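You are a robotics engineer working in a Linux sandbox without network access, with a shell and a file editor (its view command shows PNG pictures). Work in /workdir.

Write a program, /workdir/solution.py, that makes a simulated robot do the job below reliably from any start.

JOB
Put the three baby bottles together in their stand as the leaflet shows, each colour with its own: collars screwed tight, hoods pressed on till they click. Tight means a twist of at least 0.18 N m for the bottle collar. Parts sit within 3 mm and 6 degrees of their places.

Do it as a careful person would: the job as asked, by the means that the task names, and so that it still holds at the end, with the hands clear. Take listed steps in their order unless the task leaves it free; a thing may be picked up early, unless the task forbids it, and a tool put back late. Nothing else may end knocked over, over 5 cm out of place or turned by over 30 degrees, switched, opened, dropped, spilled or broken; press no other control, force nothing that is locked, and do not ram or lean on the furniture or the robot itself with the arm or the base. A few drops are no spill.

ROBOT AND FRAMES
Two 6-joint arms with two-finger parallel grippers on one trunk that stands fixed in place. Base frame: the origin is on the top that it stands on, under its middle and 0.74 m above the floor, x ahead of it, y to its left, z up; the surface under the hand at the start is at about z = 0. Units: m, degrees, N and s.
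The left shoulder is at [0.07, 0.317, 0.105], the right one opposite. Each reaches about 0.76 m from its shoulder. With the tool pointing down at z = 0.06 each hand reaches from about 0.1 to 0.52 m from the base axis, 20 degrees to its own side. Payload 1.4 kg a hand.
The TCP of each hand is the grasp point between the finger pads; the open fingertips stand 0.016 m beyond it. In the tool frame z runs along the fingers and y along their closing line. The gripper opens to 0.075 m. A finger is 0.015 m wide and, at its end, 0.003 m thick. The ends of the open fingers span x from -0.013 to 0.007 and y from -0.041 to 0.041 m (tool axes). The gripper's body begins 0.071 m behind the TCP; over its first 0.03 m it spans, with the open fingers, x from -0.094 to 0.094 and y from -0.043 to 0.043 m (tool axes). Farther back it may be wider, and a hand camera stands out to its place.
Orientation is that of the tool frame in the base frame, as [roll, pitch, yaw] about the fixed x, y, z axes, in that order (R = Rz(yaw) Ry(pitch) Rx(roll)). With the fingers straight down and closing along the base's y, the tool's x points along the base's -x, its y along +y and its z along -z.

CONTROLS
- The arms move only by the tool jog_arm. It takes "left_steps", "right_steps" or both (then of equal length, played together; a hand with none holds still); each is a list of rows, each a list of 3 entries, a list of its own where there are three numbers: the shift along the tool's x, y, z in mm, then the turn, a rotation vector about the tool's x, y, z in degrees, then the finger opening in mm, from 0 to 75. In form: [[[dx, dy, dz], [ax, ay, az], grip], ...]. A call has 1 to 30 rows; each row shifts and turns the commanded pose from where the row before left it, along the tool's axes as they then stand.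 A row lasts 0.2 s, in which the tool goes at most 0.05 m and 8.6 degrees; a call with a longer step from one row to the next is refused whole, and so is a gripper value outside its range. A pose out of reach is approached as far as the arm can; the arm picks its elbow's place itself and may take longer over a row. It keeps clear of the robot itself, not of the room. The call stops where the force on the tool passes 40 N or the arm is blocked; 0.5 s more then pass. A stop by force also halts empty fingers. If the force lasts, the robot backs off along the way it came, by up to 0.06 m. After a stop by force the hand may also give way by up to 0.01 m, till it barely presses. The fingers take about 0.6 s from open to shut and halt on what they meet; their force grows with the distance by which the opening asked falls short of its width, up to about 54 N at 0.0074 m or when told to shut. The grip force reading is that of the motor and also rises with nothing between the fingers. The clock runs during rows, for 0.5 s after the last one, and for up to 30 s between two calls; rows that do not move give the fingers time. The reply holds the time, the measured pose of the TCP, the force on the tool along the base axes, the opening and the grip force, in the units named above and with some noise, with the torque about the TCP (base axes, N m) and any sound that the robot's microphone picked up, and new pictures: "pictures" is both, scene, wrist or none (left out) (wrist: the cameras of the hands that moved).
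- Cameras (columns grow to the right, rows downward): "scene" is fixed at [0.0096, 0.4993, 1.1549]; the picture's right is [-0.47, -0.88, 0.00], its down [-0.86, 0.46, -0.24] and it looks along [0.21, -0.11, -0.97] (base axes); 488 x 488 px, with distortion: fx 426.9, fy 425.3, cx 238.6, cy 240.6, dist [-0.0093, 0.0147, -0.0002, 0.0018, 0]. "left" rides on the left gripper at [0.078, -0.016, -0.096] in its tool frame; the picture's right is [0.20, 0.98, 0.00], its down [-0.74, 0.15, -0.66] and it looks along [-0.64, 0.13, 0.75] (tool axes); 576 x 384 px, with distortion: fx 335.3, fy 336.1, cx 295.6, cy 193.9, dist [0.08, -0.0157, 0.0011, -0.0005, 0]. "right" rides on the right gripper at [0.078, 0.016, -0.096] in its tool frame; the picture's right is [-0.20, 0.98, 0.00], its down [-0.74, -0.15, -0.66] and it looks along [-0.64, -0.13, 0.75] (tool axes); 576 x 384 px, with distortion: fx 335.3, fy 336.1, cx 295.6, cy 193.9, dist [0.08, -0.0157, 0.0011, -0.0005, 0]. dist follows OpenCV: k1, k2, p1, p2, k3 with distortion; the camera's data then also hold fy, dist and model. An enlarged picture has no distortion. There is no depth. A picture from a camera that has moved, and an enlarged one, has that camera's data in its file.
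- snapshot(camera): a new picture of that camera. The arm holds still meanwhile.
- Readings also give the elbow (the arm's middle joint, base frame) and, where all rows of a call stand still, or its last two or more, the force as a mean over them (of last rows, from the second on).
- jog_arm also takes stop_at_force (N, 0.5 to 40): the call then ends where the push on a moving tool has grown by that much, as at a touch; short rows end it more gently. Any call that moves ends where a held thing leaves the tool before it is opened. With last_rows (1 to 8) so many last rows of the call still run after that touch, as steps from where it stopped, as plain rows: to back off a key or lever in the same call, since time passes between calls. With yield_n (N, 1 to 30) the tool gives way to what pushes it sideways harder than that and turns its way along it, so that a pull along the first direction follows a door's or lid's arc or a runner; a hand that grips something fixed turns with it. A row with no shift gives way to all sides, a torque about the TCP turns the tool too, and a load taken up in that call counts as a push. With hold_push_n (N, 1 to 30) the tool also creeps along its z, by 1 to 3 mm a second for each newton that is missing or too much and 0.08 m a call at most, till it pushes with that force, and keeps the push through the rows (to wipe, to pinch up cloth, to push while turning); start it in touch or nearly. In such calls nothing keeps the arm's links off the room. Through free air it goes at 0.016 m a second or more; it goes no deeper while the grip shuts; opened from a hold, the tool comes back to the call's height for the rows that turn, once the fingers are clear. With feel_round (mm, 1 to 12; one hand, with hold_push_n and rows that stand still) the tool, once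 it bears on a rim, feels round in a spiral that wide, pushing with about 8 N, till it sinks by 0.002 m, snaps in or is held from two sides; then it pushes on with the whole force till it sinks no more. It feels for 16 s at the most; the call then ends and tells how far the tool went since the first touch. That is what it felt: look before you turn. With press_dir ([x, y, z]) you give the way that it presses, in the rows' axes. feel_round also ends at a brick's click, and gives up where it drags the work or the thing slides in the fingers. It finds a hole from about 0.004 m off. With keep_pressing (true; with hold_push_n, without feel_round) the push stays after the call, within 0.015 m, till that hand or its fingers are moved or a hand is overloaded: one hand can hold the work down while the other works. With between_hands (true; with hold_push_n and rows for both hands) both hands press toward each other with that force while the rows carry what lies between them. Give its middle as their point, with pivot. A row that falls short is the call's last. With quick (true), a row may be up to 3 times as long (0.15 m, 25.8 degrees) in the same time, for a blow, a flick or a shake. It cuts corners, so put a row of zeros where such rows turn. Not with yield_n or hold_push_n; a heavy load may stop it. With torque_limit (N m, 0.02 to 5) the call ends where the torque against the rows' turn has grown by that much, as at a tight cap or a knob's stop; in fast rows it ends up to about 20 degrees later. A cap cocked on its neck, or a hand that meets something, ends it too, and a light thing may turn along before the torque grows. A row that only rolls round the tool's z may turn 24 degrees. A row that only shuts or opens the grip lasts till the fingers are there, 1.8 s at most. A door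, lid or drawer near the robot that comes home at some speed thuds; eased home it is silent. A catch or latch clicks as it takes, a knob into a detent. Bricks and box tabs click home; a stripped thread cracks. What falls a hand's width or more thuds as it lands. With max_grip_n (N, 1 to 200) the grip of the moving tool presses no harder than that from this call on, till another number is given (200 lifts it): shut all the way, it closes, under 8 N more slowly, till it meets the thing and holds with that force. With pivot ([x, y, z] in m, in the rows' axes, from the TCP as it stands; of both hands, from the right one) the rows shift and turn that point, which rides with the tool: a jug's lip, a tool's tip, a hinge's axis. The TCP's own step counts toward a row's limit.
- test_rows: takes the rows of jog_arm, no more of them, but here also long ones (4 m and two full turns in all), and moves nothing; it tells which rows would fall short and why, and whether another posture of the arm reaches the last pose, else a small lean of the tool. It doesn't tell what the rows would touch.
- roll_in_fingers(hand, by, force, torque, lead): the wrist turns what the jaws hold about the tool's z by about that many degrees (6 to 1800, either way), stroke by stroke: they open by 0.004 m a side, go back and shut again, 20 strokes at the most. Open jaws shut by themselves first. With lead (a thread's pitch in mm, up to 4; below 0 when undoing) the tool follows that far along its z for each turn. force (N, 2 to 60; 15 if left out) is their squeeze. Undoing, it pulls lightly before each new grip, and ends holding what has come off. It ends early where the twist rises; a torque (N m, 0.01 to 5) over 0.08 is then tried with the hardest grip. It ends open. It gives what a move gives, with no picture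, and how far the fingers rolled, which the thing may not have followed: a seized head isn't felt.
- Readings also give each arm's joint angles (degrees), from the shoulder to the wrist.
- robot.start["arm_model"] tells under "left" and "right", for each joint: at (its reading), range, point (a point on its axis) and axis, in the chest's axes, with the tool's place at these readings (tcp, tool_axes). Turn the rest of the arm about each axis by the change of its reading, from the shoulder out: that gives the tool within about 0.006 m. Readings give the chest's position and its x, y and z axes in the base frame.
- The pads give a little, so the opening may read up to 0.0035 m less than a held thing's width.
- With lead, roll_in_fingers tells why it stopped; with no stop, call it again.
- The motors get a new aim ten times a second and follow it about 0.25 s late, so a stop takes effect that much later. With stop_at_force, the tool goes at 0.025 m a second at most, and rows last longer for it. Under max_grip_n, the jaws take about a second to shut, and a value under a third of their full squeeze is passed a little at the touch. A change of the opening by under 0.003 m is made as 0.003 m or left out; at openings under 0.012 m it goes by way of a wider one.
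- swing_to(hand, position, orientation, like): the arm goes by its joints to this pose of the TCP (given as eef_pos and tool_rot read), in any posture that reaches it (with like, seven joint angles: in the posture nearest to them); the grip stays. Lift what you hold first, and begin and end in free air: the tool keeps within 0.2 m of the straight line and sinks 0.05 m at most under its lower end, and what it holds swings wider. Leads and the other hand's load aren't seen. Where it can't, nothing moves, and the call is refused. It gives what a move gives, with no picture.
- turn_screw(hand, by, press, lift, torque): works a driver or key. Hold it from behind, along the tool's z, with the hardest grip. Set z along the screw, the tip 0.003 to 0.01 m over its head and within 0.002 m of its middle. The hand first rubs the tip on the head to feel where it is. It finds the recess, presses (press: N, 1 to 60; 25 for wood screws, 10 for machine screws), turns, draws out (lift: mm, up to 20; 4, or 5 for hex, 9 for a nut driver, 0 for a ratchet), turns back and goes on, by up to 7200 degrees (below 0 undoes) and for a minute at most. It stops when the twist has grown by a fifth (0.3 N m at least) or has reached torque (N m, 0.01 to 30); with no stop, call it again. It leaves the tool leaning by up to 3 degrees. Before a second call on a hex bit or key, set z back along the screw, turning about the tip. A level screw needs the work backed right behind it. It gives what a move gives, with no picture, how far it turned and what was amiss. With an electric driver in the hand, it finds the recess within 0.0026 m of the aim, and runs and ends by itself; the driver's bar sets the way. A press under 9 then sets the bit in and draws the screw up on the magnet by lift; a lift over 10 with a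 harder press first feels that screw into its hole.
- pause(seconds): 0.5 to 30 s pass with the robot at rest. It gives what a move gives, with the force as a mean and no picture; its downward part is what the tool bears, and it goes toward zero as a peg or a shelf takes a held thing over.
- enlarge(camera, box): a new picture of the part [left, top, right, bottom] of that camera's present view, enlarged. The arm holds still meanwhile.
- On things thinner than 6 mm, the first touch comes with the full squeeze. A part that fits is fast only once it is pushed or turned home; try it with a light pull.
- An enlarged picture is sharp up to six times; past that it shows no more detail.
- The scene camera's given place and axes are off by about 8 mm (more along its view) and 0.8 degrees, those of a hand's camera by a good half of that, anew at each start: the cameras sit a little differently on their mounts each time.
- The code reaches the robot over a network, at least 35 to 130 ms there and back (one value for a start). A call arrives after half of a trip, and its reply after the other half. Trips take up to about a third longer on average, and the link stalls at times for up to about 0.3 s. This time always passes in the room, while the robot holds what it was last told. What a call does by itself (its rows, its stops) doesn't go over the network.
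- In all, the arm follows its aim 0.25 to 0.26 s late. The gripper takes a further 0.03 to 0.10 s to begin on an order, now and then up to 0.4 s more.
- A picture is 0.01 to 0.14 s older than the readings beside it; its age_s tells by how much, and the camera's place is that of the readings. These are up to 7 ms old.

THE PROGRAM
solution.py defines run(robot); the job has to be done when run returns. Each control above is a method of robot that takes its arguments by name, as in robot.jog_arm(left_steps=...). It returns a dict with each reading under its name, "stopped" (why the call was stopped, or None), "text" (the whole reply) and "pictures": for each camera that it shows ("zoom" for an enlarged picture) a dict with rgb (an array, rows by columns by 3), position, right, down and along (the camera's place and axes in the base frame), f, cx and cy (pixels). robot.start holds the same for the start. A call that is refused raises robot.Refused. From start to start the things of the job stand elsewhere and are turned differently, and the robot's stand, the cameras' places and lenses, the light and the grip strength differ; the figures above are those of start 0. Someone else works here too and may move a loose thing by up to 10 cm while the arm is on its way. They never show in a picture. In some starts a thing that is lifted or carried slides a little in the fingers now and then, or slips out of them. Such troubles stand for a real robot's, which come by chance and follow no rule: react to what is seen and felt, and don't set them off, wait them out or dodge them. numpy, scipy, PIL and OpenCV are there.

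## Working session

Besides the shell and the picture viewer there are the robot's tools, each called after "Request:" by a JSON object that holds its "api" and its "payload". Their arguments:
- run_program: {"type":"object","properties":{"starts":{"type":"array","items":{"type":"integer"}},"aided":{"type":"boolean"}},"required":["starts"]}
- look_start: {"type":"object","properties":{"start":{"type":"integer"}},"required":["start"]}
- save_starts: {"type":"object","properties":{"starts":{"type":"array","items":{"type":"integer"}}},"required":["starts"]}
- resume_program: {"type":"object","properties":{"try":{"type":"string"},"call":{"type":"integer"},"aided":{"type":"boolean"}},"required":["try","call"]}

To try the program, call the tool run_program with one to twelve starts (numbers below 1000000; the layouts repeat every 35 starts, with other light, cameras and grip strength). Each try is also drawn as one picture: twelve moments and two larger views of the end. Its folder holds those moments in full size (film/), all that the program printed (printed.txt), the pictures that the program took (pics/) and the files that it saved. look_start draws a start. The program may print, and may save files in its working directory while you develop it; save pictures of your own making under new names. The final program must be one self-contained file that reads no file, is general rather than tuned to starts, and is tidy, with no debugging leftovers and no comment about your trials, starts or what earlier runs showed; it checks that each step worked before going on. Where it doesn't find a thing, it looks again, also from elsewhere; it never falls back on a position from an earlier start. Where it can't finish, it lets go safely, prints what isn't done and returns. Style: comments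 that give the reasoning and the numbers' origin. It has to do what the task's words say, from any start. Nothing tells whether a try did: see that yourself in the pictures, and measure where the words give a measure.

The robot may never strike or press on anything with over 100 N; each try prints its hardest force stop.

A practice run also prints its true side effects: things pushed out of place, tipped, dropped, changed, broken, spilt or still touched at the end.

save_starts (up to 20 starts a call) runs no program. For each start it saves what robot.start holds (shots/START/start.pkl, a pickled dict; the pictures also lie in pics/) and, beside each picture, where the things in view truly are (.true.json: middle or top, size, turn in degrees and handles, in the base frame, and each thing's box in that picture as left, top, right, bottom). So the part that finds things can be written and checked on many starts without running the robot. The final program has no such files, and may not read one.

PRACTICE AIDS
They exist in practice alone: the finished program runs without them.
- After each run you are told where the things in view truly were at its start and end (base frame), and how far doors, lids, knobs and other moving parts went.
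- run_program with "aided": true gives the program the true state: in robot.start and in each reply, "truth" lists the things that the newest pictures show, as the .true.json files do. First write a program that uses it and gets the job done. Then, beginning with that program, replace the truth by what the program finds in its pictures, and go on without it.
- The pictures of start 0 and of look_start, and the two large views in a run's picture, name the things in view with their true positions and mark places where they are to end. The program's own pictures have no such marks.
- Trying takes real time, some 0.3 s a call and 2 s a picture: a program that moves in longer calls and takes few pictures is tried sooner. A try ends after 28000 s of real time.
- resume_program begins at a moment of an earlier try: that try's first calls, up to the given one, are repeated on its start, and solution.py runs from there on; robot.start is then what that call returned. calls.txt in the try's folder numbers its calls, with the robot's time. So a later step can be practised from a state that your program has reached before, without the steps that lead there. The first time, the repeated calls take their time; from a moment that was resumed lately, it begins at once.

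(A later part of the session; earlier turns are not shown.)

```bash
cd /workdir; cat src/30_world.py src/40_plan.py
```

```text
# ------------------------------------------------------------------------------ what is where

CELL = .003
SURE = 1.2                                          # credit that no single picture can give


class World:
    """One Kalman filter over both arms' faults and all things' places and axes. Each sighting thus
    both finds a thing and calibrates the arm, and the newest one counts most where the hand now is."""

    def __init__(self, arms):
        self.arms, self.things = arms, []
        self.covariance = block_diag(fault_covariance(), fault_covariance())
        self.looked_from = {arm: arm.motors for arm in arms}
        self.last_seen = {}                         # where each sort of part last went missing
        self.leaflet = 1, 0, 0                      # x of its foot, least and most y; once they are known
        self.dropped = set()                        # the sorts that may lie any way up

    def rows(self, member):
        size = len(FAULT_SPREAD)
        if member in self.arms:
            return size * self.arms.index(member) + np.arange(size)
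        return 2 * size + 6 * self.things.index(member) + np.arange(6)

    def add(self, thing, shift, tilt):
        self.things.append(thing)
        self.covariance = block_diag(self.covariance, thing.spread(shift, tilt))

    def remove(self, thing):
        for axis in (0, 1):
            self.covariance = np.delete(self.covariance, self.rows(thing), axis)
        self.things.remove(thing)

    def lose(self, thing):
        if thing.rested or thing.holder:
            place = thing.holder.pose()[0] if thing.holder else thing.place
            self.last_seen.setdefault((thing.colour, thing.kind), []).append(place)
        self.remove(thing)

    def renew(self, thing, pose, shift, tilt, holder=None):
        """Start a thing afresh at the pose of another."""
        self.remove(thing)
        thing.place, thing.axis, thing.dent, thing.holder = pose.place, pose.axis, pose.dent, holder
        self.add(thing, shift, tilt)

    def shake(self, things, shift, tilt=0.):
        """These things may have been moved a little, all as one."""
        rows = np.concatenate([self.rows(thing) for thing in things])
        self.covariance[np.ix_(rows, rows)] += np.tile(things[0].spread(shift, tilt), (len(things),) * 2)

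    def joined(self, rates):
        whole = np.zeros((len(next(iter(rates.values()))), len(self.covariance)))
        for member, rate in rates.items():
            whole[:, self.rows(member)] = rate
        return whole

    def learn(self, rates, misfit, noise, limit=np.inf):
        """Take in a measurement that misses its forecast by `misfit` and changes with the members at
        these rates. One that is off by many times the spread counts less; beyond `limit`, not at all."""
        rates = self.joined(rates)
        shared = self.covariance @ rates.T
        spread = rates @ shared + noise
        surprise = misfit @ np.linalg.solve(spread, misfit)
        if surprise > limit:
            return False
        gain = np.linalg.solve(spread * max(1, surprise / (6 + 2 * len(misfit))), shared.T).T
        self.covariance = self.covariance - gain @ shared.T
        self.covariance = (self.covariance + self.covariance.T) / 2
        change = gain @ misfit
        for arm in self.arms:
            arm.faults = arm.faults + change[self.rows(arm)]
        for thing in self.things:
            thing.nudge(change[self.rows(thing)])
        return True

    def learn_mount(self, views):
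        """Where the fingers show tells how the camera sits on the hand."""
        arm, misfit, mount = views[0].arm, mount_misfit(views), slice(MOUNT_SHIFT.start, MOUNT_TURN.stop)
        spread, x = FAULT_SPREAD[mount], np.zeros(6)

        def residuals(x):
            return np.r_[misfit(np.r_[np.zeros(mount.start), x * spread, 0, 0, 0]) / 2, x]

        def rates(x):
            return np.array([residuals(x + e) - residuals(x - e) for e in .02 * np.eye(6)]).T / .04

        for softness in (10, 3, .7):
            best = least_squares(residuals, x, rates, loss="cauchy", f_scale=softness)
            x = best.x
        arm.faults[mount], rows = x * spread, self.rows(arm)[mount]
        self.covariance[np.ix_(rows, rows)] = np.linalg.inv(best.jac.T @ best.jac + np.eye(6)) * np.outer(spread, spread)

    def rest(self, thing):
        """A loose thing touches the table or a board; a ring stands level on its plate."""
        thing.rested = True
        if thing.kind == "ring":
            self.learn({thing: np.eye(6)[2:5]}, np.r_[BOARD, 0, 0] - thing.state()[2:5], np.diag([.0003, .002, .002]) ** 2, 60)
            return
        r, h, z = thing.lowest()
        rate = np.r_[UP, -r * unit(thing.axis[:2]), h]
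        self.learn({thing: rate[None]}, np.array([BOARD / 2 - z]), np.array([[.004 ** 2]]), 16)

    def tie(self, thing, base, height, shift, tilt):
        """The thing sits on the other's axis at this height, within a shift and a tilt."""
        rate = np.eye(6) + height * np.eye(6, k=3)
        self.learn({thing: np.eye(6), base: -rate}, rate @ base.state() - thing.state(),
                   np.diag(np.r_[shift, tilt, tilt, 1] ** 2))

    def forecast(self, view, thing):
        """The thing in the camera's frame, and how that changes with the arm's faults and its own state."""
        arm, small = view.arm, 1e-5
        faults = arm.faults + np.r_[[0 * arm.faults], small * np.eye(len(arm.faults))]
        p, R = arm.camera(faults) if thing.holder else view.pose(faults)
        states = np.c_[apply(R.swapaxes(1, 2), thing.place - p), thing.axis @ R]
        return thing.within(p[0], R[0]), {arm: (states[1:] - states[0]).T / small, thing: block_diag(R[0].T, R[0].T)}

    def take_in(self, view, thing, sighting, limit):
        guess, rates = self.forecast(view, thing)
        return self.learn(rates, sighting.thing.state() - guess.state(), sighting.covariance, limit)

    def in_view(self, view):
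        """The things in front of the camera, each in the camera's frame."""
        pose, camera = view.pose(), view.arm.camera()
        seen = {t: t.within(*camera if t.holder else pose) for t in self.things if t.holder in (None, view.arm)}
        return {t: s for t, s in seen.items() if .03 < s.middle()[2] and norm(s.middle()) < .6
                and (abs(s.middle()[:2]) - .03 < s.middle()[2] * view.centre / view.f).all()}

    def drift(self, view):
        """What was learnt of the wander fades over some 30 degrees of the joints' way."""
        arm, rows = view.arm, self.rows(view.arm)[WANDER]
        kept = np.exp(-norm(view.motors - self.looked_from[arm]) / rad(30) - .01)
        self.looked_from[arm], arm.faults[WANDER] = view.motors, kept * arm.faults[WANDER]
        self.covariance[rows] *= kept
        self.covariance[:, rows] *= kept
        self.covariance[rows, rows] += (1 - kept ** 2) * FAULT_SPREAD[WANDER] ** 2

    def two_faced(self, thing):
        """Whether it may be the other way round. The band of a lying bottle is the same both ways, and so
        nearly is the outline of a fallen collar or hood; only printed lines and inner edges tell."""
        fallen = thing.kind in ("collar", "hood") and (thing.colour, thing.kind) in self.dropped
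        return not (thing.holder or thing.seated) and (fallen or thing.kind == "bottle" and thing.axis[2] < .5)

    def track(self, view, thing):
        """Follow a known thing into a view: its score, 0 if it is missing, None if it is hidden."""
        guess, rates = self.forecast(view, thing)
        rates = self.joined(rates)
        others = [seen for t, seen in self.in_view(view).items() if t is not thing]
        sighting = fit(view, guess, rates @ self.covariance @ rates.T, others, thing.kind == "teat" or bool(thing.holder))
        if not sighting or sighting.share < .25:
            return None
        taken = sighting.score >= GOOD and self.take_in(view, thing, sighting, 60)
        if not taken and sighting.score > .8 and sighting.share > .5 and not (thing.seated or thing.holder):
            self.shake([thing], .01, rad(10))       # plain to see but a little way off: it has rolled or been nudged
            taken = self.take_in(view, thing, sighting, 60)
        if not taken:
            if sighting.share < (.6 if sighting.score > .15 else .4):
                return None
            thing.credit -= SURE * sighting.share * ramp(-norm(guess.middle()), -.6, -.35)
            return 0
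        # Seen from near by, true parts match by 0.8 or more, and other things by 0.67 at the most.
        thing.best = max(thing.best, sighting.score * min(sighting.share + .2, 1))
        proven = thing.best > .72 or thing.credit > SURE or thing.seated
        thing.credit = min(thing.credit + sighting.score * sighting.share, 1.9 * SURE if proven else SURE)
        if self.two_faced(thing):
            twin = fit(view, sighting.thing.reversed(), sighting.covariance * 1e-6, others)
            thing.sense += (sighting.score - twin.score) * sighting.share if twin else 0
            if thing.sense < 0:
                thing.sense *= -1
                self.renew(thing, thing.reversed(), .003, rad(4))
        return sighting.score

    def missing(self):
        """The sorts of part of which not all are known for sure."""
        sure = [(t.colour, t.kind) for t in self.things if t.credit > SURE or t.seated or t.holder]
        return {(colour, kind) for colour in KINDS for kind in KINDS[colour]
                if sure.count((colour, kind)) < (3 if kind in ("vent", "teat") else 1)}

    def study(self, view, covered=()):
        """Bring everything up to date from a view; returns what `track` said of each thing."""
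        self.drift(view)
        # The plainest things come first, so that the faint ones are sought in a narrow place.
        order = sorted(self.in_view(view), key=lambda t: (not t.holder, t.kind in ("bottle", "teat"), -t.credit))
        shown = {thing: self.track(view, thing) for thing in order if thing not in covered}
        # A loose thing that fits poorly may be of another kind, or tilted: it is sought anew.
        poor = [t for t, score in shown.items() if score is not None and not (t.seated or t.holder)
                and score < .8 and t.best < .9]
        wanted = self.missing() | {(t.colour, kind) for t in poor for kind in KINDS[t.colour]}
        known = [seen for t, seen in self.in_view(view).items() if t not in poor and shown.get(t) != 0 or t.seated or t.holder]
        for sighting in discover(view, known, wanted, self.dropped):
            thing = sighting.thing.carried(*view.pose())
            rivals = [t for t in self.things if not t.holder and t.colour == thing.colour
                      and norm(t.middle() - thing.middle()) < .028]
            if all(not t.seated and (shown.get(t) == 0 or sighting.score > max(shown.get(t) or 0, t.best - .05) + .06)
                   for t in rivals):
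                for rival in rivals:
                    self.remove(rival)
                self.add(thing, .1, 1)
                self.take_in(view, thing, sighting, np.inf)
                thing.credit = thing.best = sighting.score * sighting.share
        self.weed()
        return shown

    def weed(self):
        """Forget what was missed too often, what has turned out to be in the very place of a surer
        thing, and the leaflet's drawings: those seem to lie in or behind it."""
        foot, y_low, y_high = self.leaflet
        for thing in [t for t in self.things if not (t.seated or t.holder)]:
            x, y, z = thing.middle()
            double = any(t is not thing and not t.holder and t.colour == thing.colour and (t.seated or t.credit >= thing.credit)
                         and norm(t.middle() - thing.middle()) < .012 for t in self.things)
            if double or x > foot + .17 or x - z * np.tan(rad(30)) > foot + .004 and y_low + .015 < y < y_high - .015:
                self.remove(thing)
            elif thing.credit < .1:
                self.lose(thing)
            elif thing.credit > SURE and not thing.rested:
                self.rest(thing)


class Table:
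    """What the pictures show of the top itself, averaged over all views on a grid of 3 mm: where it
    is bare wood, how deep its tint is, and where it is black at the height of the pegs' holes."""

    def __init__(self):
        self.cells = np.stack(np.meshgrid(np.arange(0, .7, CELL), np.arange(-.9, .92, CELL), indexing="ij"), -1)
        self.sums, self.counts = np.zeros((2, 3) + self.cells.shape[:2], np.float32)

    def add(self, view):
        p, R = view.pose()
        grey = view.image.mean(2)
        wood = (abs(view.cold) < .07) & (abs(view.deep) < .2)
        around = cv2.medianBlur(grey.astype(np.uint8), 25)
        hole = ramp(1 - grey / (around + 5.), .45, .65) * (blur(wood, 6) < .5)
        for layer, (z, image) in enumerate(((0, wood), (0, np.clip(view.deep, -.25, .1)), (PEG_TOP, hole))):
            points = (self.cells - p[:2]) @ R[:2] + (z - p[2]) * R[2]
            pixels = view.pixel(points)
            usable = sample(np.float32(~view.fingers), pixels) * (norm(points, axis=-1) < .5)
            self.sums[layer] += usable * sample(np.float32(image), pixels)
            self.counts[layer] += usable

    def mean(self, layer):
        return self.sums[layer] / (self.counts[layer] + .5)

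    def spots(self, radius):
        """Places 3 cm apart with bare wood all round."""
        clearing = CELL * cv2.distanceTransform(np.uint8(self.mean(0) > .5), cv2.DIST_L2, 0)
        return self.cells[::10, ::10][clearing[::10, ::10] > radius]

    def leaflet(self, middle):
        """The leaflet's foot, 0.42 m long and roughly behind the stand, is a step from the wood's tint
        to the paper's. Returns its x and its least and most y, with room for its being askew."""
        x, y = np.moveaxis(self.cells, -1, 0)
        deep = blur(self.mean(1), 1)
        step = np.clip(np.roll(deep, 4, 0) - np.roll(deep, -4, 0), 0, .15)
        best = np.argmax(cv2.blur(step, (round(.42 / CELL), 3)) * (x > .42) * (x < .62) * (abs(y - middle) < .11))
        return x.flat[best] - .008, y.flat[best] - .222, y.flat[best] + .222

    def pegs(self, things, leaflet):
        """The row of three black spots that is not made of collars, print or the robot's screws."""
        black = np.minimum(blur(self.mean(2), 1), .3)
        x, y = np.moveaxis(self.cells, -1, 0)
        black[(x < .12) | (x > leaflet[0] - .03) & (y > leaflet[1]) & (y < leaflet[2]) | (y < leaflet[1])] = 0
        for thing in things:
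            if thing.kind == "collar":
                black[norm(self.cells - thing.place[:2], axis=-1) < .045] = 0
        rows = []
        for step in PEG_PITCH * about(2, rad(np.arange(0, 180, 1.5)))[:, :2, 0]:
            shift = np.round(step / CELL).astype(int)
            total = black + np.roll(black, shift, (0, 1)) + np.roll(black, -shift, (0, 1))
            rows.append((total.max(), self.cells.reshape(-1, 2)[total.argmax()] + np.outer([-1, 0, 1], step)))
        return max(rows, key=lambda row: row[0])[1]


# ------------------------------------------------------------------------------ keeping clear
# The hand is a heap of balls in tool axes, the things in the room are cylinders.

LINK = .045                                         # half the thickness of the arm's links
PARKED = {"left": rad([75, -25, 105, 80, 0, 0]), "right": rad([-75, -25, 105, 80, 0, 0])}     # folded, facing out


def link_balls(foot, q):
    """Both sides of the shoulder, points along the upper arm and the forearm, the wrist, and the motor
    that stands 9 cm out from it."""
    points, axes, _ = chain(foot, q)
    along = np.array([.25, .5, .75, 1])[:, None]
    balls = [points[..., 1:2, :] + [[-.02], [.02]] * axes[..., 1:2, :]]
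    balls += [points[..., i, None, :] * (1 - along) + points[..., i + 1, None, :] * along for i in (1, 2)]
    return np.concatenate(balls + [points[..., 4:5, :] - [[0], [.06]] * axes[..., 4:5, :]], -2)


def guarded(gap):
    """What a gap to the robot itself is worth: its own guard now and then stops a move up to 3 cm short."""
    return gap - .012 * ramp(gap, .006, .03)


class Room:
    """What an arm has to keep clear of: things, pegs (x, y), rods of the robot (end, end, radius), the
    leaflet (x of its foot, least and most y), the wall on the right (its y) and all below the floor."""

    def __init__(self, things, pegs, rods, leaflet, wall, floor):
        rows = [(*t.at((low + high) / 2000), *t.axis, r / 1000, (high - low) / 2000)
                for t in things for r, low, high in BULK[t.kind]]
        rows += [(*peg, PEG_TOP / 2, *UP, PEG_RADIUS + .002, PEG_TOP / 2) for peg in pegs]
        rows += [(*(a + b) / 2, *unit(b - a), r, norm(b - a) / 2) for a, b, r in rods]
        self.of_robot = np.arange(len(rows)) >= len(rows) - len(rods)
        self.solids, self.leaflet, self.wall, self.floor = np.array(rows), leaflet, wall, floor

    def gap(self, points, radii, most=.035):
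        """The least free space (up to `most`) round each set of balls in a stack; not the floor's."""
        x_foot, y_low, y_high = self.leaflet
        x, y, z = np.moveaxis(points, -1, 0)
        # The leaflet leans back by 30 degrees and is 0.27 m high; the back wall is 0.17 m behind its foot.
        gaps = np.maximum(np.maximum((x_foot - x) * .87 + z * .5, z - .28), np.maximum(y_low - y, y - y_high))
        gaps = np.minimum(gaps, np.minimum(x_foot + .15 - x, y - self.wall))
        gaps = np.minimum(gaps - radii, most).reshape(-1)
        flat, radii = points.reshape(-1, 3), np.broadcast_to(radii, x.shape).reshape(-1)
        reach = np.hypot(self.solids[:, 6], self.solids[:, 7]) + most + .012
        near = ((self.solids[:, :3] > flat.min(0) - LINK - reach[:, None])
                & (self.solids[:, :3] < flat.max(0) + LINK + reach[:, None])).all(1)
        solids, reach = self.solids[near], reach[near]
        apart = (flat * flat).sum(1)[:, None] - 2 * flat @ solids[:, :3].T + (solids[:, :3] ** 2).sum(1)
        i, j = np.nonzero(apart < (reach + radii[:, None]) ** 2)
        v, solid = flat[i] - solids[j, :3], solids[j]
        h = (v * solid[:, 3:6]).sum(1)
        out, over = np.sqrt(np.maximum(apart[i, j] - h * h, 0)) - solid[:, 6], abs(h) - solid[:, 7]
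        d = np.minimum(np.maximum(out, over), 0) + np.hypot(np.maximum(out, 0), np.maximum(over, 0)) - radii[i]
        np.minimum.at(gaps, i, np.where(self.of_robot[near][j], guarded(d), d))
        return gaps.reshape(x.shape).min(-1)

    def gap_at(self, foot, q, balls):
        """Free space round arm and hand in each of these postures, also to the floor and the arm itself."""
        if len(q) > 200:
            return np.r_[self.gap_at(foot, q[:200], balls), self.gap_at(foot, q[200:], balls)]
        p, R = forward(foot, q)
        hand, links = p[:, None] + balls[:, :3] @ R.swapaxes(1, 2), link_balls(foot, q)
        own = np.min([norm(hand - links[:, k, None], axis=-1) for k in range(5)], 0) - .05 - balls[:, 3]
        links = links[:, 4:]
        # The fingertips have to come down to the table; `ease` sees to it that they stay above.
        low = hand[..., 2] + .02 * (norm(balls[:, :3], axis=1) < .06)
        gaps = np.minimum(np.minimum(guarded(own), low - self.floor - balls[:, 3]), links[..., 2:].min(1) - LINK - self.floor)
        return np.minimum(gaps.min(1), self.gap(np.concatenate([hand, links], 1), np.r_[balls[:, 3], [LINK] * links.shape[1]]))


def steps_between(q0, q1, shift, angle):
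    """Postures on the joints' straight way, no farther apart than a shift and a turn of the tool."""
    fine = np.linspace(0, 1, 25)
    p, R = forward(0, q0 + fine[:, None] * (q1 - q0))
    cost = np.maximum(norm(np.diff(p, axis=0), axis=1) / shift,
                      norm(turn_of(R[:-1].swapaxes(1, 2) @ R[1:]), axis=1) / angle)
    cost = np.r_[0, np.cumsum(np.maximum(cost, abs(q1 - q0).max() / 24 / (1.5 * angle)) + 1e-9)]
    t = np.interp(np.linspace(0, cost[-1], int(cost[-1]) + 2), cost, fine)
    return q0 + t[1:, None] * (q1 - q0)


def route(arm, q1, room, margin=.025):
    """Corners of a way with `margin` of free space; near its ends, with what the ends have."""
    q0, foot, balls = arm.posture(), arm.foot(), arm.balls()
    ends = room.gap_at(foot, np.array([q0, q1]), balls)
    tips = forward(foot, np.array([q0, q1]))[0]

    def clear(a, b):
        q = steps_between(a, b, .015, .1)
        away = norm(forward(foot, q)[0][:, None] - tips, axis=-1)
        needed = np.minimum((ends - .002 + .2 * away).min(1), margin)
        return all((room.gap_at(foot, q[i::3], balls) >= needed[i::3]).all() for i in range(min(3, len(q))))

    if clear(q0, q1):
        return [q1]
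    # Corners are drawn round the straight way, with the arm more or less folded and raised.
    along, folded, stray = CHANCE.uniform(size=(3, 1000, 1))
    corners = q0 + np.clip(1.4 * along - .2, 0, 1) * (q1 - q0)
    corners += folded ** 2 * (PARKED[arm.side] - corners) * [0, 1, 1, .5, 0, 0]
    corners += stray * CHANCE.normal([0, -.2, -.15, -.1, 0, 0], [.25, .35, .35, .4, .25, .25], corners.shape)
    corners = corners[arm.leeway(corners) > .05]
    corners = corners[room.gap_at(foot, corners, balls) > margin]
    detours = norm(corners - q0, axis=1) + norm(corners - q1, axis=1)
    trees = [[q0]], [[q1]]                          # the free ways found so far from either end
    for q in corners[np.argsort(detours + CHANCE.exponential(.3, len(corners)))][:200]:
        ways = []
        for tree in trees:
            near = sorted(tree[1:], key=lambda way: norm(way[-1] - q) + .3 * len(way))[:2]
            ways.append(next((way + [q] for way in tree[:1] + near if clear(way[-1], q)), []))
            tree += [ways[-1]] * bool(ways[-1])
        if all(ways):
            return ways[0][1:] + ways[1][-2::-1]
    if margin > .02:
        return route(arm, q1, room, .012)
    raise Trouble(f"no free way for the {arm.side} arm")
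```

```bash
cd /workdir; cat src/45_arm.py src/47_hold.py src/50_job.py
```

```text
# ------------------------------------------------------------------------------ driving an arm

# Measured on the joints: their stiffness (N m/rad), how far friction makes each trail its aim
# (a little under the mean, so as never to overdo it), and the most that it is off in free air.
STIFFNESS = np.array([350, 350, 350, 20, 12, 10])
FRICTION = rad([.03, .13, .1, .42, .36, .44])
SLOP = rad([.7, .8, 1, 1.4, 1, 1.1])


class Arm:
    """One arm. Poses and postures are the true ones, that is the readings put right by `faults`."""

    def __init__(self, robot, side):
        self.robot, self.side = robot, side
        self.faults = np.zeros(len(FAULT_SPREAD))
        self.faults[PLAY] = USUAL_PLAY
        self.slack = np.zeros(6)                    # which flank of its play each joint rests on
        self.drag = np.zeros(6)                     # which way its motor pulls against friction
        self.grip, self.heard, self.halt, self.wood = OPEN, "", None, None
        self.load, self.gripped = None, None        # the held part, and its pose when it was gripped
        self.goal, self.shunned = None, []          # the posture that it works at, and those that led to trouble
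        self.read(robot.start)
        self.aim = self.motors.copy()               # the posture that the motors were last given
        p, R = forward(BASE[side], self.motors)
        place, axes = camera_pose(robot.start["pictures"][side])
        self.mount = R.T @ (place - p), R.T @ axes

    def read(self, reply):
        self.reply = reply
        self.heard += str(reply.get("heard") or "")
        j = self.reading("joint angles")
        self.motors = rad([j[0], j[1], j[3], j[4], j[5] - 90, j[6]])
        if self.side == "left":
            self.motors *= [-1, 1, 1, 1, -1, -1]
        # The pose is given more finely than the joint angles are.
        fine = inverse(BASE[self.side], self.reading("eef_pos"),
                       Rotation.from_euler("xyz", rad(self.reading("tool_rot"))).as_matrix())
        if abs(fine - self.motors).max() < .003:
            self.motors = fine
        self.opening = float(self.reading("opening"))

    def reading(self, name):
        return np.array(self.reply[f"{self.side}_{name}"])

    def posture(self):
        return self.motors + joint_error(self.motors, self.slack, self.faults)

    def foot(self, faults=None):
        return BASE[self.side] + (self.faults if faults is None else faults)[..., FOOT]

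    def pose(self):
        return forward(self.foot(), self.posture())

    def camera(self, faults=None):
        """The camera's true place and axes on the tool."""
        faults = self.faults if faults is None else faults
        return self.mount[0] + faults[..., MOUNT_SHIFT], turn(faults[..., MOUNT_TURN]) @ self.mount[1]

    def snapshot(self):
        return View(self, self.robot.snapshot(camera=self.side)["pictures"][self.side])

    def motors_for(self, q):
        return q - joint_error(q - self.faults[OFFSET], 0, self.faults)

    def leeway(self, q):
        """How far (rad) each posture of a stack is from the ends of the joints; -1 if there is none."""
        m = q - self.faults[OFFSET]
        room = np.minimum(m - LOWEST[self.side], HIGHEST[self.side] - m)
        room[..., 2] = np.minimum(room[..., 2], m[..., 2] - FOREARM_BEND - rad(12))     # arm stretched
        return np.nan_to_num(room.min(-1), nan=-1)

    def balls(self):
        return hand_balls(self.side, max(self.opening, self.grip), self.load)

    def play(self, aims, rest=2, **options):
        """Send the motors through these postures; True if nothing stopped them."""
        way, before = [self.aim], self.motors
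        for aim in aims:
            if np.isnan(aim).any():
                raise Trouble(f"the {self.side} arm does not reach")
            way += list(steps_between(way[-1], aim, .048, rad(8.3)))
        way = np.array(way + rest * way[-1:])
        p, R = forward(0, way)
        back = R[:-1].swapaxes(1, 2)
        rows = [[shift.tolist(), angle.tolist(), 1000 * self.grip] for shift, angle in
                zip(1000 * apply(back, np.diff(p, axis=0)), deg(turn_of(back @ R[1:])))]
        for first in range(0, len(rows), 30):
            try:
                self.read(self.robot.jog_arm(**{f"{self.side}_steps": rows[first:first + 30]}, **options))
            except self.robot.Refused as refusal:
                self.aim = way[first]
                raise Trouble(f"the robot refused a move: {refusal}")
            self.halt = self.reply["stopped"] or "out of reach" * ("out of reach" in self.reply["text"])
            if self.halt:
                break
        if "row's line" in self.halt:               # after a touch the aim stays on the way, else it is the posture
            way = np.linspace(way[:-1], way[1:], 16, axis=1).reshape(-1, 6)
            way = way[:1 + norm(forward(0, way)[0] - forward(0, self.motors)[0], axis=1).argmin()]
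        elif self.halt:
            way = self.motors[None]
        for step in np.diff(way, axis=0):
            self.drag = np.clip(self.drag + step / FRICTION, -1, 1)
        self.aim, self.drag = way[-1], self.drag * (len(way) > 1)
        # A joint rests on the flank that its last sizeable move pushed it to.
        way = np.array([before, *way[1:]])
        for j in range(6):
            far = np.nonzero(abs(way[:, j] - self.motors[j]) > SLOP[j])[0]
            moved = self.motors[j] - way[far[-1] if len(far) else 0, j]
            self.slack[j] = np.clip(self.slack[j] - moved / rad(.12), -1, 1)
        return not self.halt

    def expect(self, through):
        if not through:
            raise Trouble(f"the {self.side} arm was {self.halt}")

    def follow(self, corners):
        """Go through true postures in free air, each joint straight from one to the next."""
        aims = [self.aim]
        for q in corners:
            aims += list(steps_between(aims[-1], self.motors_for(q), .046, rad(8)))
        # Half steps at both ends keep the start and the stop soft.
        if len(aims) > 3:
            aims = [aims[0], .6 * aims[0] + .4 * aims[1], *aims[1:-1], .3 * aims[-2] + .7 * aims[-1], aims[-1]]
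        self.expect(self.play(aims[1:]))
        self.rebase()

    def rebase(self):
        """Rows are steps from an aim that no reading tells, and a stop blurs it. In free air it leads
        the motors by about their friction, so the idea of it is drawn that way."""
        self.aim = self.aim - .6 * (self.aim - self.motors - FRICTION * self.drag)

    def slide(self, p, R, step=.015, **options):
        """Move straight to a pose, `step` in each row; True if nothing stopped it."""
        now, (p0, R0) = self.posture(), self.pose()
        w = turn_of(R @ R0.T)
        t = np.linspace(0, 1, int(max(norm(p - p0) / step, norm(w) / min(6 * step, .12))) + 2)[1:, None]
        q = inverse(self.foot(), p0 + t * (p - p0), turn(t * w) @ R0)
        if self.leeway(q).min() < -.02:
            raise Trouble(f"the {self.side} arm does not reach")
        # The motors' lag behind their aim is carried along, or the tool would swerve by as much,
        # and a joint that turns back first has to cross its friction and its play.
        lag, sense = self.aim - self.motors_for(now), np.sign(np.diff(q, axis=0, prepend=now[None]))
        crossing = FRICTION * (sense - self.drag) + self.faults[PLAY] * (sense + self.slack)
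        lag = lag + t * (np.clip(lag, -SLOP, SLOP) - lag) + crossing * ramp(abs(q - now), rad(.03), rad(.15))
        return self.play(self.motors_for(q) + lag, **options)

    def settle(self, p, R, within=.0009, tries=4):
        """Slide to a pose again and again, till the readings say that the tool is there. Every move
        lands some 0.4 mm off at random, so the height, which matters least, is judged mildly."""
        for _ in range(tries):
            now, R_now = self.pose()
            if norm((now - p) * [1, 1, .4]) < within and norm(turn_of(R_now.T @ R)) < 20 * within:
                break
            self.expect(self.slide(p, R, .012, rest=1))

    def yielding(self, q, point, force):
        """How far the joints give in these postures while a point on the tool pushes down. Aiming
        beyond by just that makes the push upright; a deeper aim alone would push along the hand."""
        p, R = forward(self.foot(), q)
        return -force * jacobian(self.foot(), q, p + R @ point)[..., 2] / STIFFNESS

    def set_grip(self, opening, force=200):
        """The jaws may begin late and overshoot on rubber, so this waits till they stand still."""
        self.grip = opening
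        self.play([], max_grip_n=force)
        for _ in range(3):
            before = self.opening
            if opening > .02 and abs(before - opening) < .002:
                break
            self.play([], rest=1)
            if abs(before - self.opening) < .0005:
                break


# ------------------------------------------------------------------------------ ways to hold a part
# A grip is the part's pose in tool axes. The jaws close across its axis, which passes between the
# pads at `height` and is leant against the tool by some angle: at 0 the tool comes straight from
# above, at positive leans its camera hangs low beside the part and sees it from the side.

Handling = namedtuple("Handling", "heights force leans best seat clear entry drop")
# heights: where it may be gripped (m); the first is the place from which it is put in its seat.
# force: of the grip (N), gentle on rubber and thin plastic.
# leans, best: the leans (degrees) at which the part is put in its seat, and the one preferred.
# seat: its foot's height over the ring's or bottle's. Over that seat: the height at which it clears
# what stands there, at which it enters its close fit, and at which it is let go (below 0: pushed).
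HANDLING = {"bottle": Handling((.068, .045, .016), 20, (10, 60), 18, .001, .036, .022, -.002),
            "vent": Handling((.075, .036), 15, (-70, 70), 35, .0405, .078, .014, .005),
            "teat": Handling((.031,), 12, (10, 50), 25, .1195, .018, .004, 0),
            "collar": Handling((.0135, .005), 30, (10, 45), 25, .1045, .059, .0175, -.002),
            "hood": Handling((.028,), 20, (10, 50), 25, .118, .046, .007, -.003)}
PADS = np.array([-.002, 0, .007])                   # the middle of the fingers' flat ends
TIPS = np.array([.005, 0, .016])                    # their leading edge
SPARE = .017                                        # the jaws open this much wider than the part
LIFT = .05                                          # parts are neared and lifted over this height
AZIMUTHS = rad(np.arange(0, 360, 10))
FEASIBLE = .15                                      # see `ease`: 1.5 degrees of joint, 2 mm of space


def grip_on(part, lean, height=None, pads=PADS):
    axis = about(1, rad(lean)) @ -UP
    return Thing(part.kind, part.colour, pads - (height or HANDLING[part.kind].heights[0]) * axis, axis)


def lean_of(grip):
    return deg(np.arctan2(-grip.axis[0], -grip.axis[2]))


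def height_of(grip):
    return (PADS - grip.place) @ grip.axis


def width_of(grip):
    bulk = BULK[grip.kind]
    return 2 * next((r for r, _, top in bulk if 1000 * height_of(grip) < top), bulk[-1][0]) / 1000


def lowest_finger(R, opening):
    """How far the fingers reach below the TCP."""
    balls = FINGER_BALLS + [0, opening / 2, 0, 0]
    return (balls[:, 3] + abs(R[..., 2, 1:2]) * balls[:, 1] - R[..., 2, ::2] @ balls[:, :3:2].T).max(-1)


def tool_for(grip, place, axis, R):
    """The tool's pose, turned as little from R as may be, that has the gripped part at this pose."""
    R = swing(R @ grip.axis, axis) @ R
    return place - R @ grip.place, R


def upward(R):
    """The nearest way to straight up that leaves a part midway between open jaws."""
    return unit(UP - R[..., 1] * R[..., 2:, 1])


def ease(arm, room, grip, places, axes, rise, opening=None):
    """How easily the hand has this grip on a part at these poses, and `rise` above them, for each
    turn round the part's axis: 1 with 10 degrees of each joint and 15 mm of space to spare, 0 with
    none. Returns that and the tool's axes."""
    R = frame(axes)[:, None] @ about(2, AZIMUTHS) @ swing(grip.axis, UP)
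    p = places[:, None] - R @ grip.place
    postures = [inverse(arm.foot(), p + lift * upward(R), R) for lift in (0, rise)]
    score = np.minimum(*map(arm.leeway, postures)) / rad(10)
    score = np.minimum(score, (.6 - abs(R[..., 2, 1])) / .15)       # jaws within 35 degrees of level
    opening = width_of(grip) + SPARE if opening is None else opening
    shut = hand_balls(arm.side, width_of(grip))[:2 * len(FINGER_BALLS)]      # nothing else may come between
    # Where the fingers would reach below the part they can grip it up to 5 mm higher.
    bottoms = np.array([[Thing(grip.kind, None, *pose).lowest()[2]] for pose in zip(places, axes)])
    score = np.minimum(score, (p[..., 2] - lowest_finger(R, opening) - bottoms + .006) / .006)
    hands = np.r_[hand_balls(arm.side, opening), shut], hand_balls(arm.side, opening, grip if rise > .02 else None)
    for q, balls in zip(postures, hands):
        possible = score > FEASIBLE
        if possible.any():
            gaps = room.gap_at(arm.foot(), q[possible], balls)
            score[possible] = np.minimum(score[possible], gaps / .015)
    for q in arm.shunned:
        score = np.where(norm(postures[1] - q, axis=-1) < .4, np.minimum(score, (np.minimum(score, 1) + FEASIBLE) / 2), score)
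    # Among easy ones, the roomier is taken, with level jaws, a straight wrist and an elbow not quite folded.
    elbow, wrist = np.nan_to_num(postures[0][..., 2]), np.nan_to_num(postures[0][..., 4])
    liking = .05 * np.minimum(score, 2) - .3 * abs(R[..., 2, 1]) - .1 * abs(wrist) - .2 * ramp(elbow, rad(130), rad(150))
    return np.clip(score, 0, 1) * (1 + liking), R


def lookouts(arm):
    """Postures, drawn at random, in which the camera looks down past raised fingers."""
    q = CHANCE.uniform(rad([-110, -35, 50, 25, -55, -110]), rad([110, 55, 135, 82, 55, 110]), (60000, 6))
    p, R = forward(arm.foot(), q)
    eye, looking = p + R @ arm.mount[0], R @ arm.mount[1][:, 2]
    return q[(looking[:, 2] < -.45) & (p[:, 2] > .16) & (eye[:, 2] > .19) & (eye[:, 2] < .38)][:2500]


# ------------------------------------------------------------------------------ looking about

class Scout:
    """Moves the arms through the room and keeps the picture of it up to date."""

    def __init__(self, robot):
        self.arms = [Arm(robot, side) for side in SIDES]
        self.world, self.table = World(self.arms), Table()
        self.lookouts = {arm: lookouts(arm) for arm in self.arms}
        self.open_view = {arm: View(arm, robot.start["pictures"][arm.side]) for arm in self.arms}
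        self.busy, self.eyes, self.stacks = None, [], {}
        # Till the survey knows better, a standing bottle may be anywhere and the walls are near.
        self.pegs, self.leaflet, self.wall, self.floor = [], (.45, -1, 1), -.6, .125
        self.area = np.stack(np.meshgrid(np.arange(.02, .64, .04), np.arange(-.84, .9, .04), [.02]), -1).reshape(-1, 3)

    def room(self, arm, but=()):
        """The room as this arm finds it, with the other one parked."""
        other = self.arms[arm is self.arms[0]]
        (joints, axes, _), tip = chain(other.foot(), PARKED[other.side]), forward(other.foot(), PARKED[other.side])[0]
        rods = [(0 * UP, UP, .045), (0 * UP, .14 * UP, .07), (joints[4], tip, .1)]      # the camera's mast; that hand
        rods += [(base, base + .1 * UP, LINK) for base in BASE.values()]
        rods += [(joints[1] - .055 * axes[1], joints[1] + .055 * axes[1], .05)]
        rods += [(a, b, .055) for a, b in zip(joints[1:4], joints[2:5])]
        things = [t for t in self.world.things if not t.holder and t not in but]
        return Room(things, self.pegs, rods, self.leaflet, self.wall, self.floor)

    def park(self):
        if self.busy:
            self.busy.follow(route(self.busy, PARKED[self.busy.side], self.room(self.busy)))
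        self.busy = None

    def go(self, arm, q):
        if arm is not self.busy:
            self.park()
        self.busy = arm
        arm.follow(route(arm, q, self.room(arm)))

    def look(self, arm):
        covered = [part for stack in self.stacks.values() for part in stack[2:-1]]
        return self.world.study(arm.snapshot().developed(), covered)

    def face(self, arms, points, need, thing=None):
        """Bring a camera to where it shows the most of the points, each counted by its need, and from
        another side than the last looks. Returns that arm; the need of what it shows is cut."""
        choices = []
        for arm in arms:
            q, view, room = self.lookouts[arm], self.open_view[arm], self.room(arm, [thing])
            (p, R), (place, axes) = forward(arm.foot(), q), arm.camera()
            eyes = p + R @ place
            rays = np.float32(points[need > .01]) - np.float32(eyes[:, None])
            local = rays @ np.float32(R @ axes)
            clearing = cv2.distanceTransform(np.uint8(~view.finger_mask()), cv2.DIST_L2, 0)
            shows = ramp(sample(clearing, view.pixel(local)) * local[..., 2] / view.f, .012, .05 if thing else .035)
            shows *= ramp(-norm(rays, axis=-1), -.55, -.15 if thing else -.3)
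            gain = shows @ need[need > .01] / (1 + .08 * norm(q - arm.posture(), axis=1)) * (1 if arm is self.busy else .6)
            for eye in self.eyes[-8:]:
                gain *= .3 + .7 * ramp(norm(eyes - eye, axis=1), .03, .14)
            if thing:                               # neither end on nor grazing
                slant = deg(np.arccos(abs(unit(rays[:, 0]) @ thing.axis)))
                gain *= ramp(slant, 5, 35) * ramp(-unit(rays[:, 0])[:, 2], .2, .6)
            best = np.argsort(-gain * (arm.leeway(q) > .03))[:400]
            best = best[room.gap_at(arm.foot(), q[best], hand_balls(arm.side, OPEN)) > .03]
            if thing and len(best):
                sight = eyes[best, None] + rays[best] * np.linspace(.3, .92, 12)[:, None]
                gain[best] *= .3 + .7 * ramp(room.gap(sight, 0), .005, .025)
            choices += [(gain[i], arm, q[i], eyes[i], shows[i]) for i in best]
        for _, arm, q, eye, shows in sorted(choices, key=lambda choice: -choice[0])[:1]:
            self.eyes.append(eye)
            arm.grip = OPEN
            self.go(arm, q)
            need[need > .01] *= 1 - .6 * shows
            return arm
        raise Trouble("no place to look from")

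    def inspect(self, thing, arm=None):
        arm = arm or min(self.arms, key=lambda a: norm(thing.place - a.foot()) - .08 * (a is self.busy))
        return self.look(self.face([arm], thing.middle()[None], np.ones(1), thing))

    def best(self, colour, kind):
        """The loose things of a sort, the surest first."""
        things = [t for t in self.world.things if (t.colour, t.kind) == (colour, kind) and not t.seated]
        return sorted(things, key=lambda t: -min(t.credit, 1.3 * SURE) - t.best)

    def survey(self):
        """Calibrate both arms, and find the stand, the parts and what else is in the way."""
        for arm in self.arms:
            # The wrist is near the end of its range, so the hand leans outward as it rises.
            (p, R), pitch_axis = arm.pose(), chain(0, arm.posture())[1][1]
            arm.slide(p + (.2 - p[2]) * UP, turn(rad(-22) * pitch_axis) @ R, .03)
            arm.follow([PARKED[arm.side]])
        views, (x, y, _) = [], self.area.T
        for arm in self.arms:
            need, own = 1. * (x > .15) * (x < .52) * (abs(y - arm.foot()[1] / 3) < .33), []
            while len(own) < 6:
                own.append(self.face([arm], self.area, need).snapshot())
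            arm.wood = wood_tint(own)
            self.world.learn_mount(own)
            for view in own:
                self.world.study(view.developed())
            views += own

        def sweep(need, enough, most):
            for _ in range(most):
                if enough():
                    break
                doubtful = [t.middle() for t in self.world.things if t.credit < SURE]
                points, needs = np.array([*self.area, *doubtful]), np.r_[need, [6] * len(doubtful)]
                arm = self.face(self.arms, points, needs)
                views.append(arm.snapshot())
                self.world.study(views[-1].developed())
                need[:] = np.maximum(needs[:len(need)], .02 * (need > 0))

        rings = {(colour, "ring") for colour in COLOURS}
        sweep(1. * (x > .15) * (abs(y) < .45), lambda: not rings & self.world.missing(), 20)
        if rings & self.world.missing():
            raise Trouble("the stand was not found")
        self.stacks = {colour: self.best(colour, "ring")[:1] for colour in COLOURS}
        for ring, in self.stacks.values():
            ring.seated = True
        # The boards lie on either side of the stand, the leaflet behind it, a wall beyond the right board.
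        middle = np.mean([ring.place[1] for ring, in self.stacks.values()])
        self.wall, self.leaflet = min(middle - .75, -.6), (.45, middle - .31, middle + .31)
        self.area = self.area[abs(y - middle - .02) < .58]
        need = 1. * (norm(self.area[:, None] - list(BASE.values()), axis=-1).min(1) > .09)
        sweep(need, lambda: (need > .45).mean() < .04 and not self.world.missing(), 45)
        for view in views:
            self.table.add(view.developed())
        self.leaflet = self.world.leaflet = self.table.leaflet(middle)
        self.world.weed()
        sweep(need, lambda: not self.world.missing(), 15)
        self.pegs, self.floor = self.table.pegs(self.world.things, self.leaflet), BOARD
        for thing in [t for t in self.world.things if t.credit <= SURE and (t.colour, t.kind) not in self.world.missing()]:
            if not thing.seated:
                self.world.remove(thing)

    def find(self, colour, kind, skip=0):
        """A loose part of this sort, just seen from near by. One that is gone is sought where it
        was first, and then all over the table."""
        need = np.full(len(self.area), .05)
        for _ in range(30):
            parts = self.best(colour, kind)
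            if not parts:
                for place in self.world.last_seen.pop((colour, kind), []):
                    need += np.exp(-norm(self.area[:, :2] - place[:2], axis=1) ** 2 / .12 ** 2)
                need /= need.max()
                self.look(self.face(self.arms, self.area, need))
                continue
            part = parts[skip % len(parts)]
            score = self.inspect(part).get(part)
            if score is None:
                part.credit -= .15
            unsure = self.world.two_faced(part) and part.sense < (.15 if kind == "bottle" else .08)
            if score and part in self.world.things and part.credit > SURE and not unsure:
                return part
        raise Trouble(f"no {colour} {kind} found")
```

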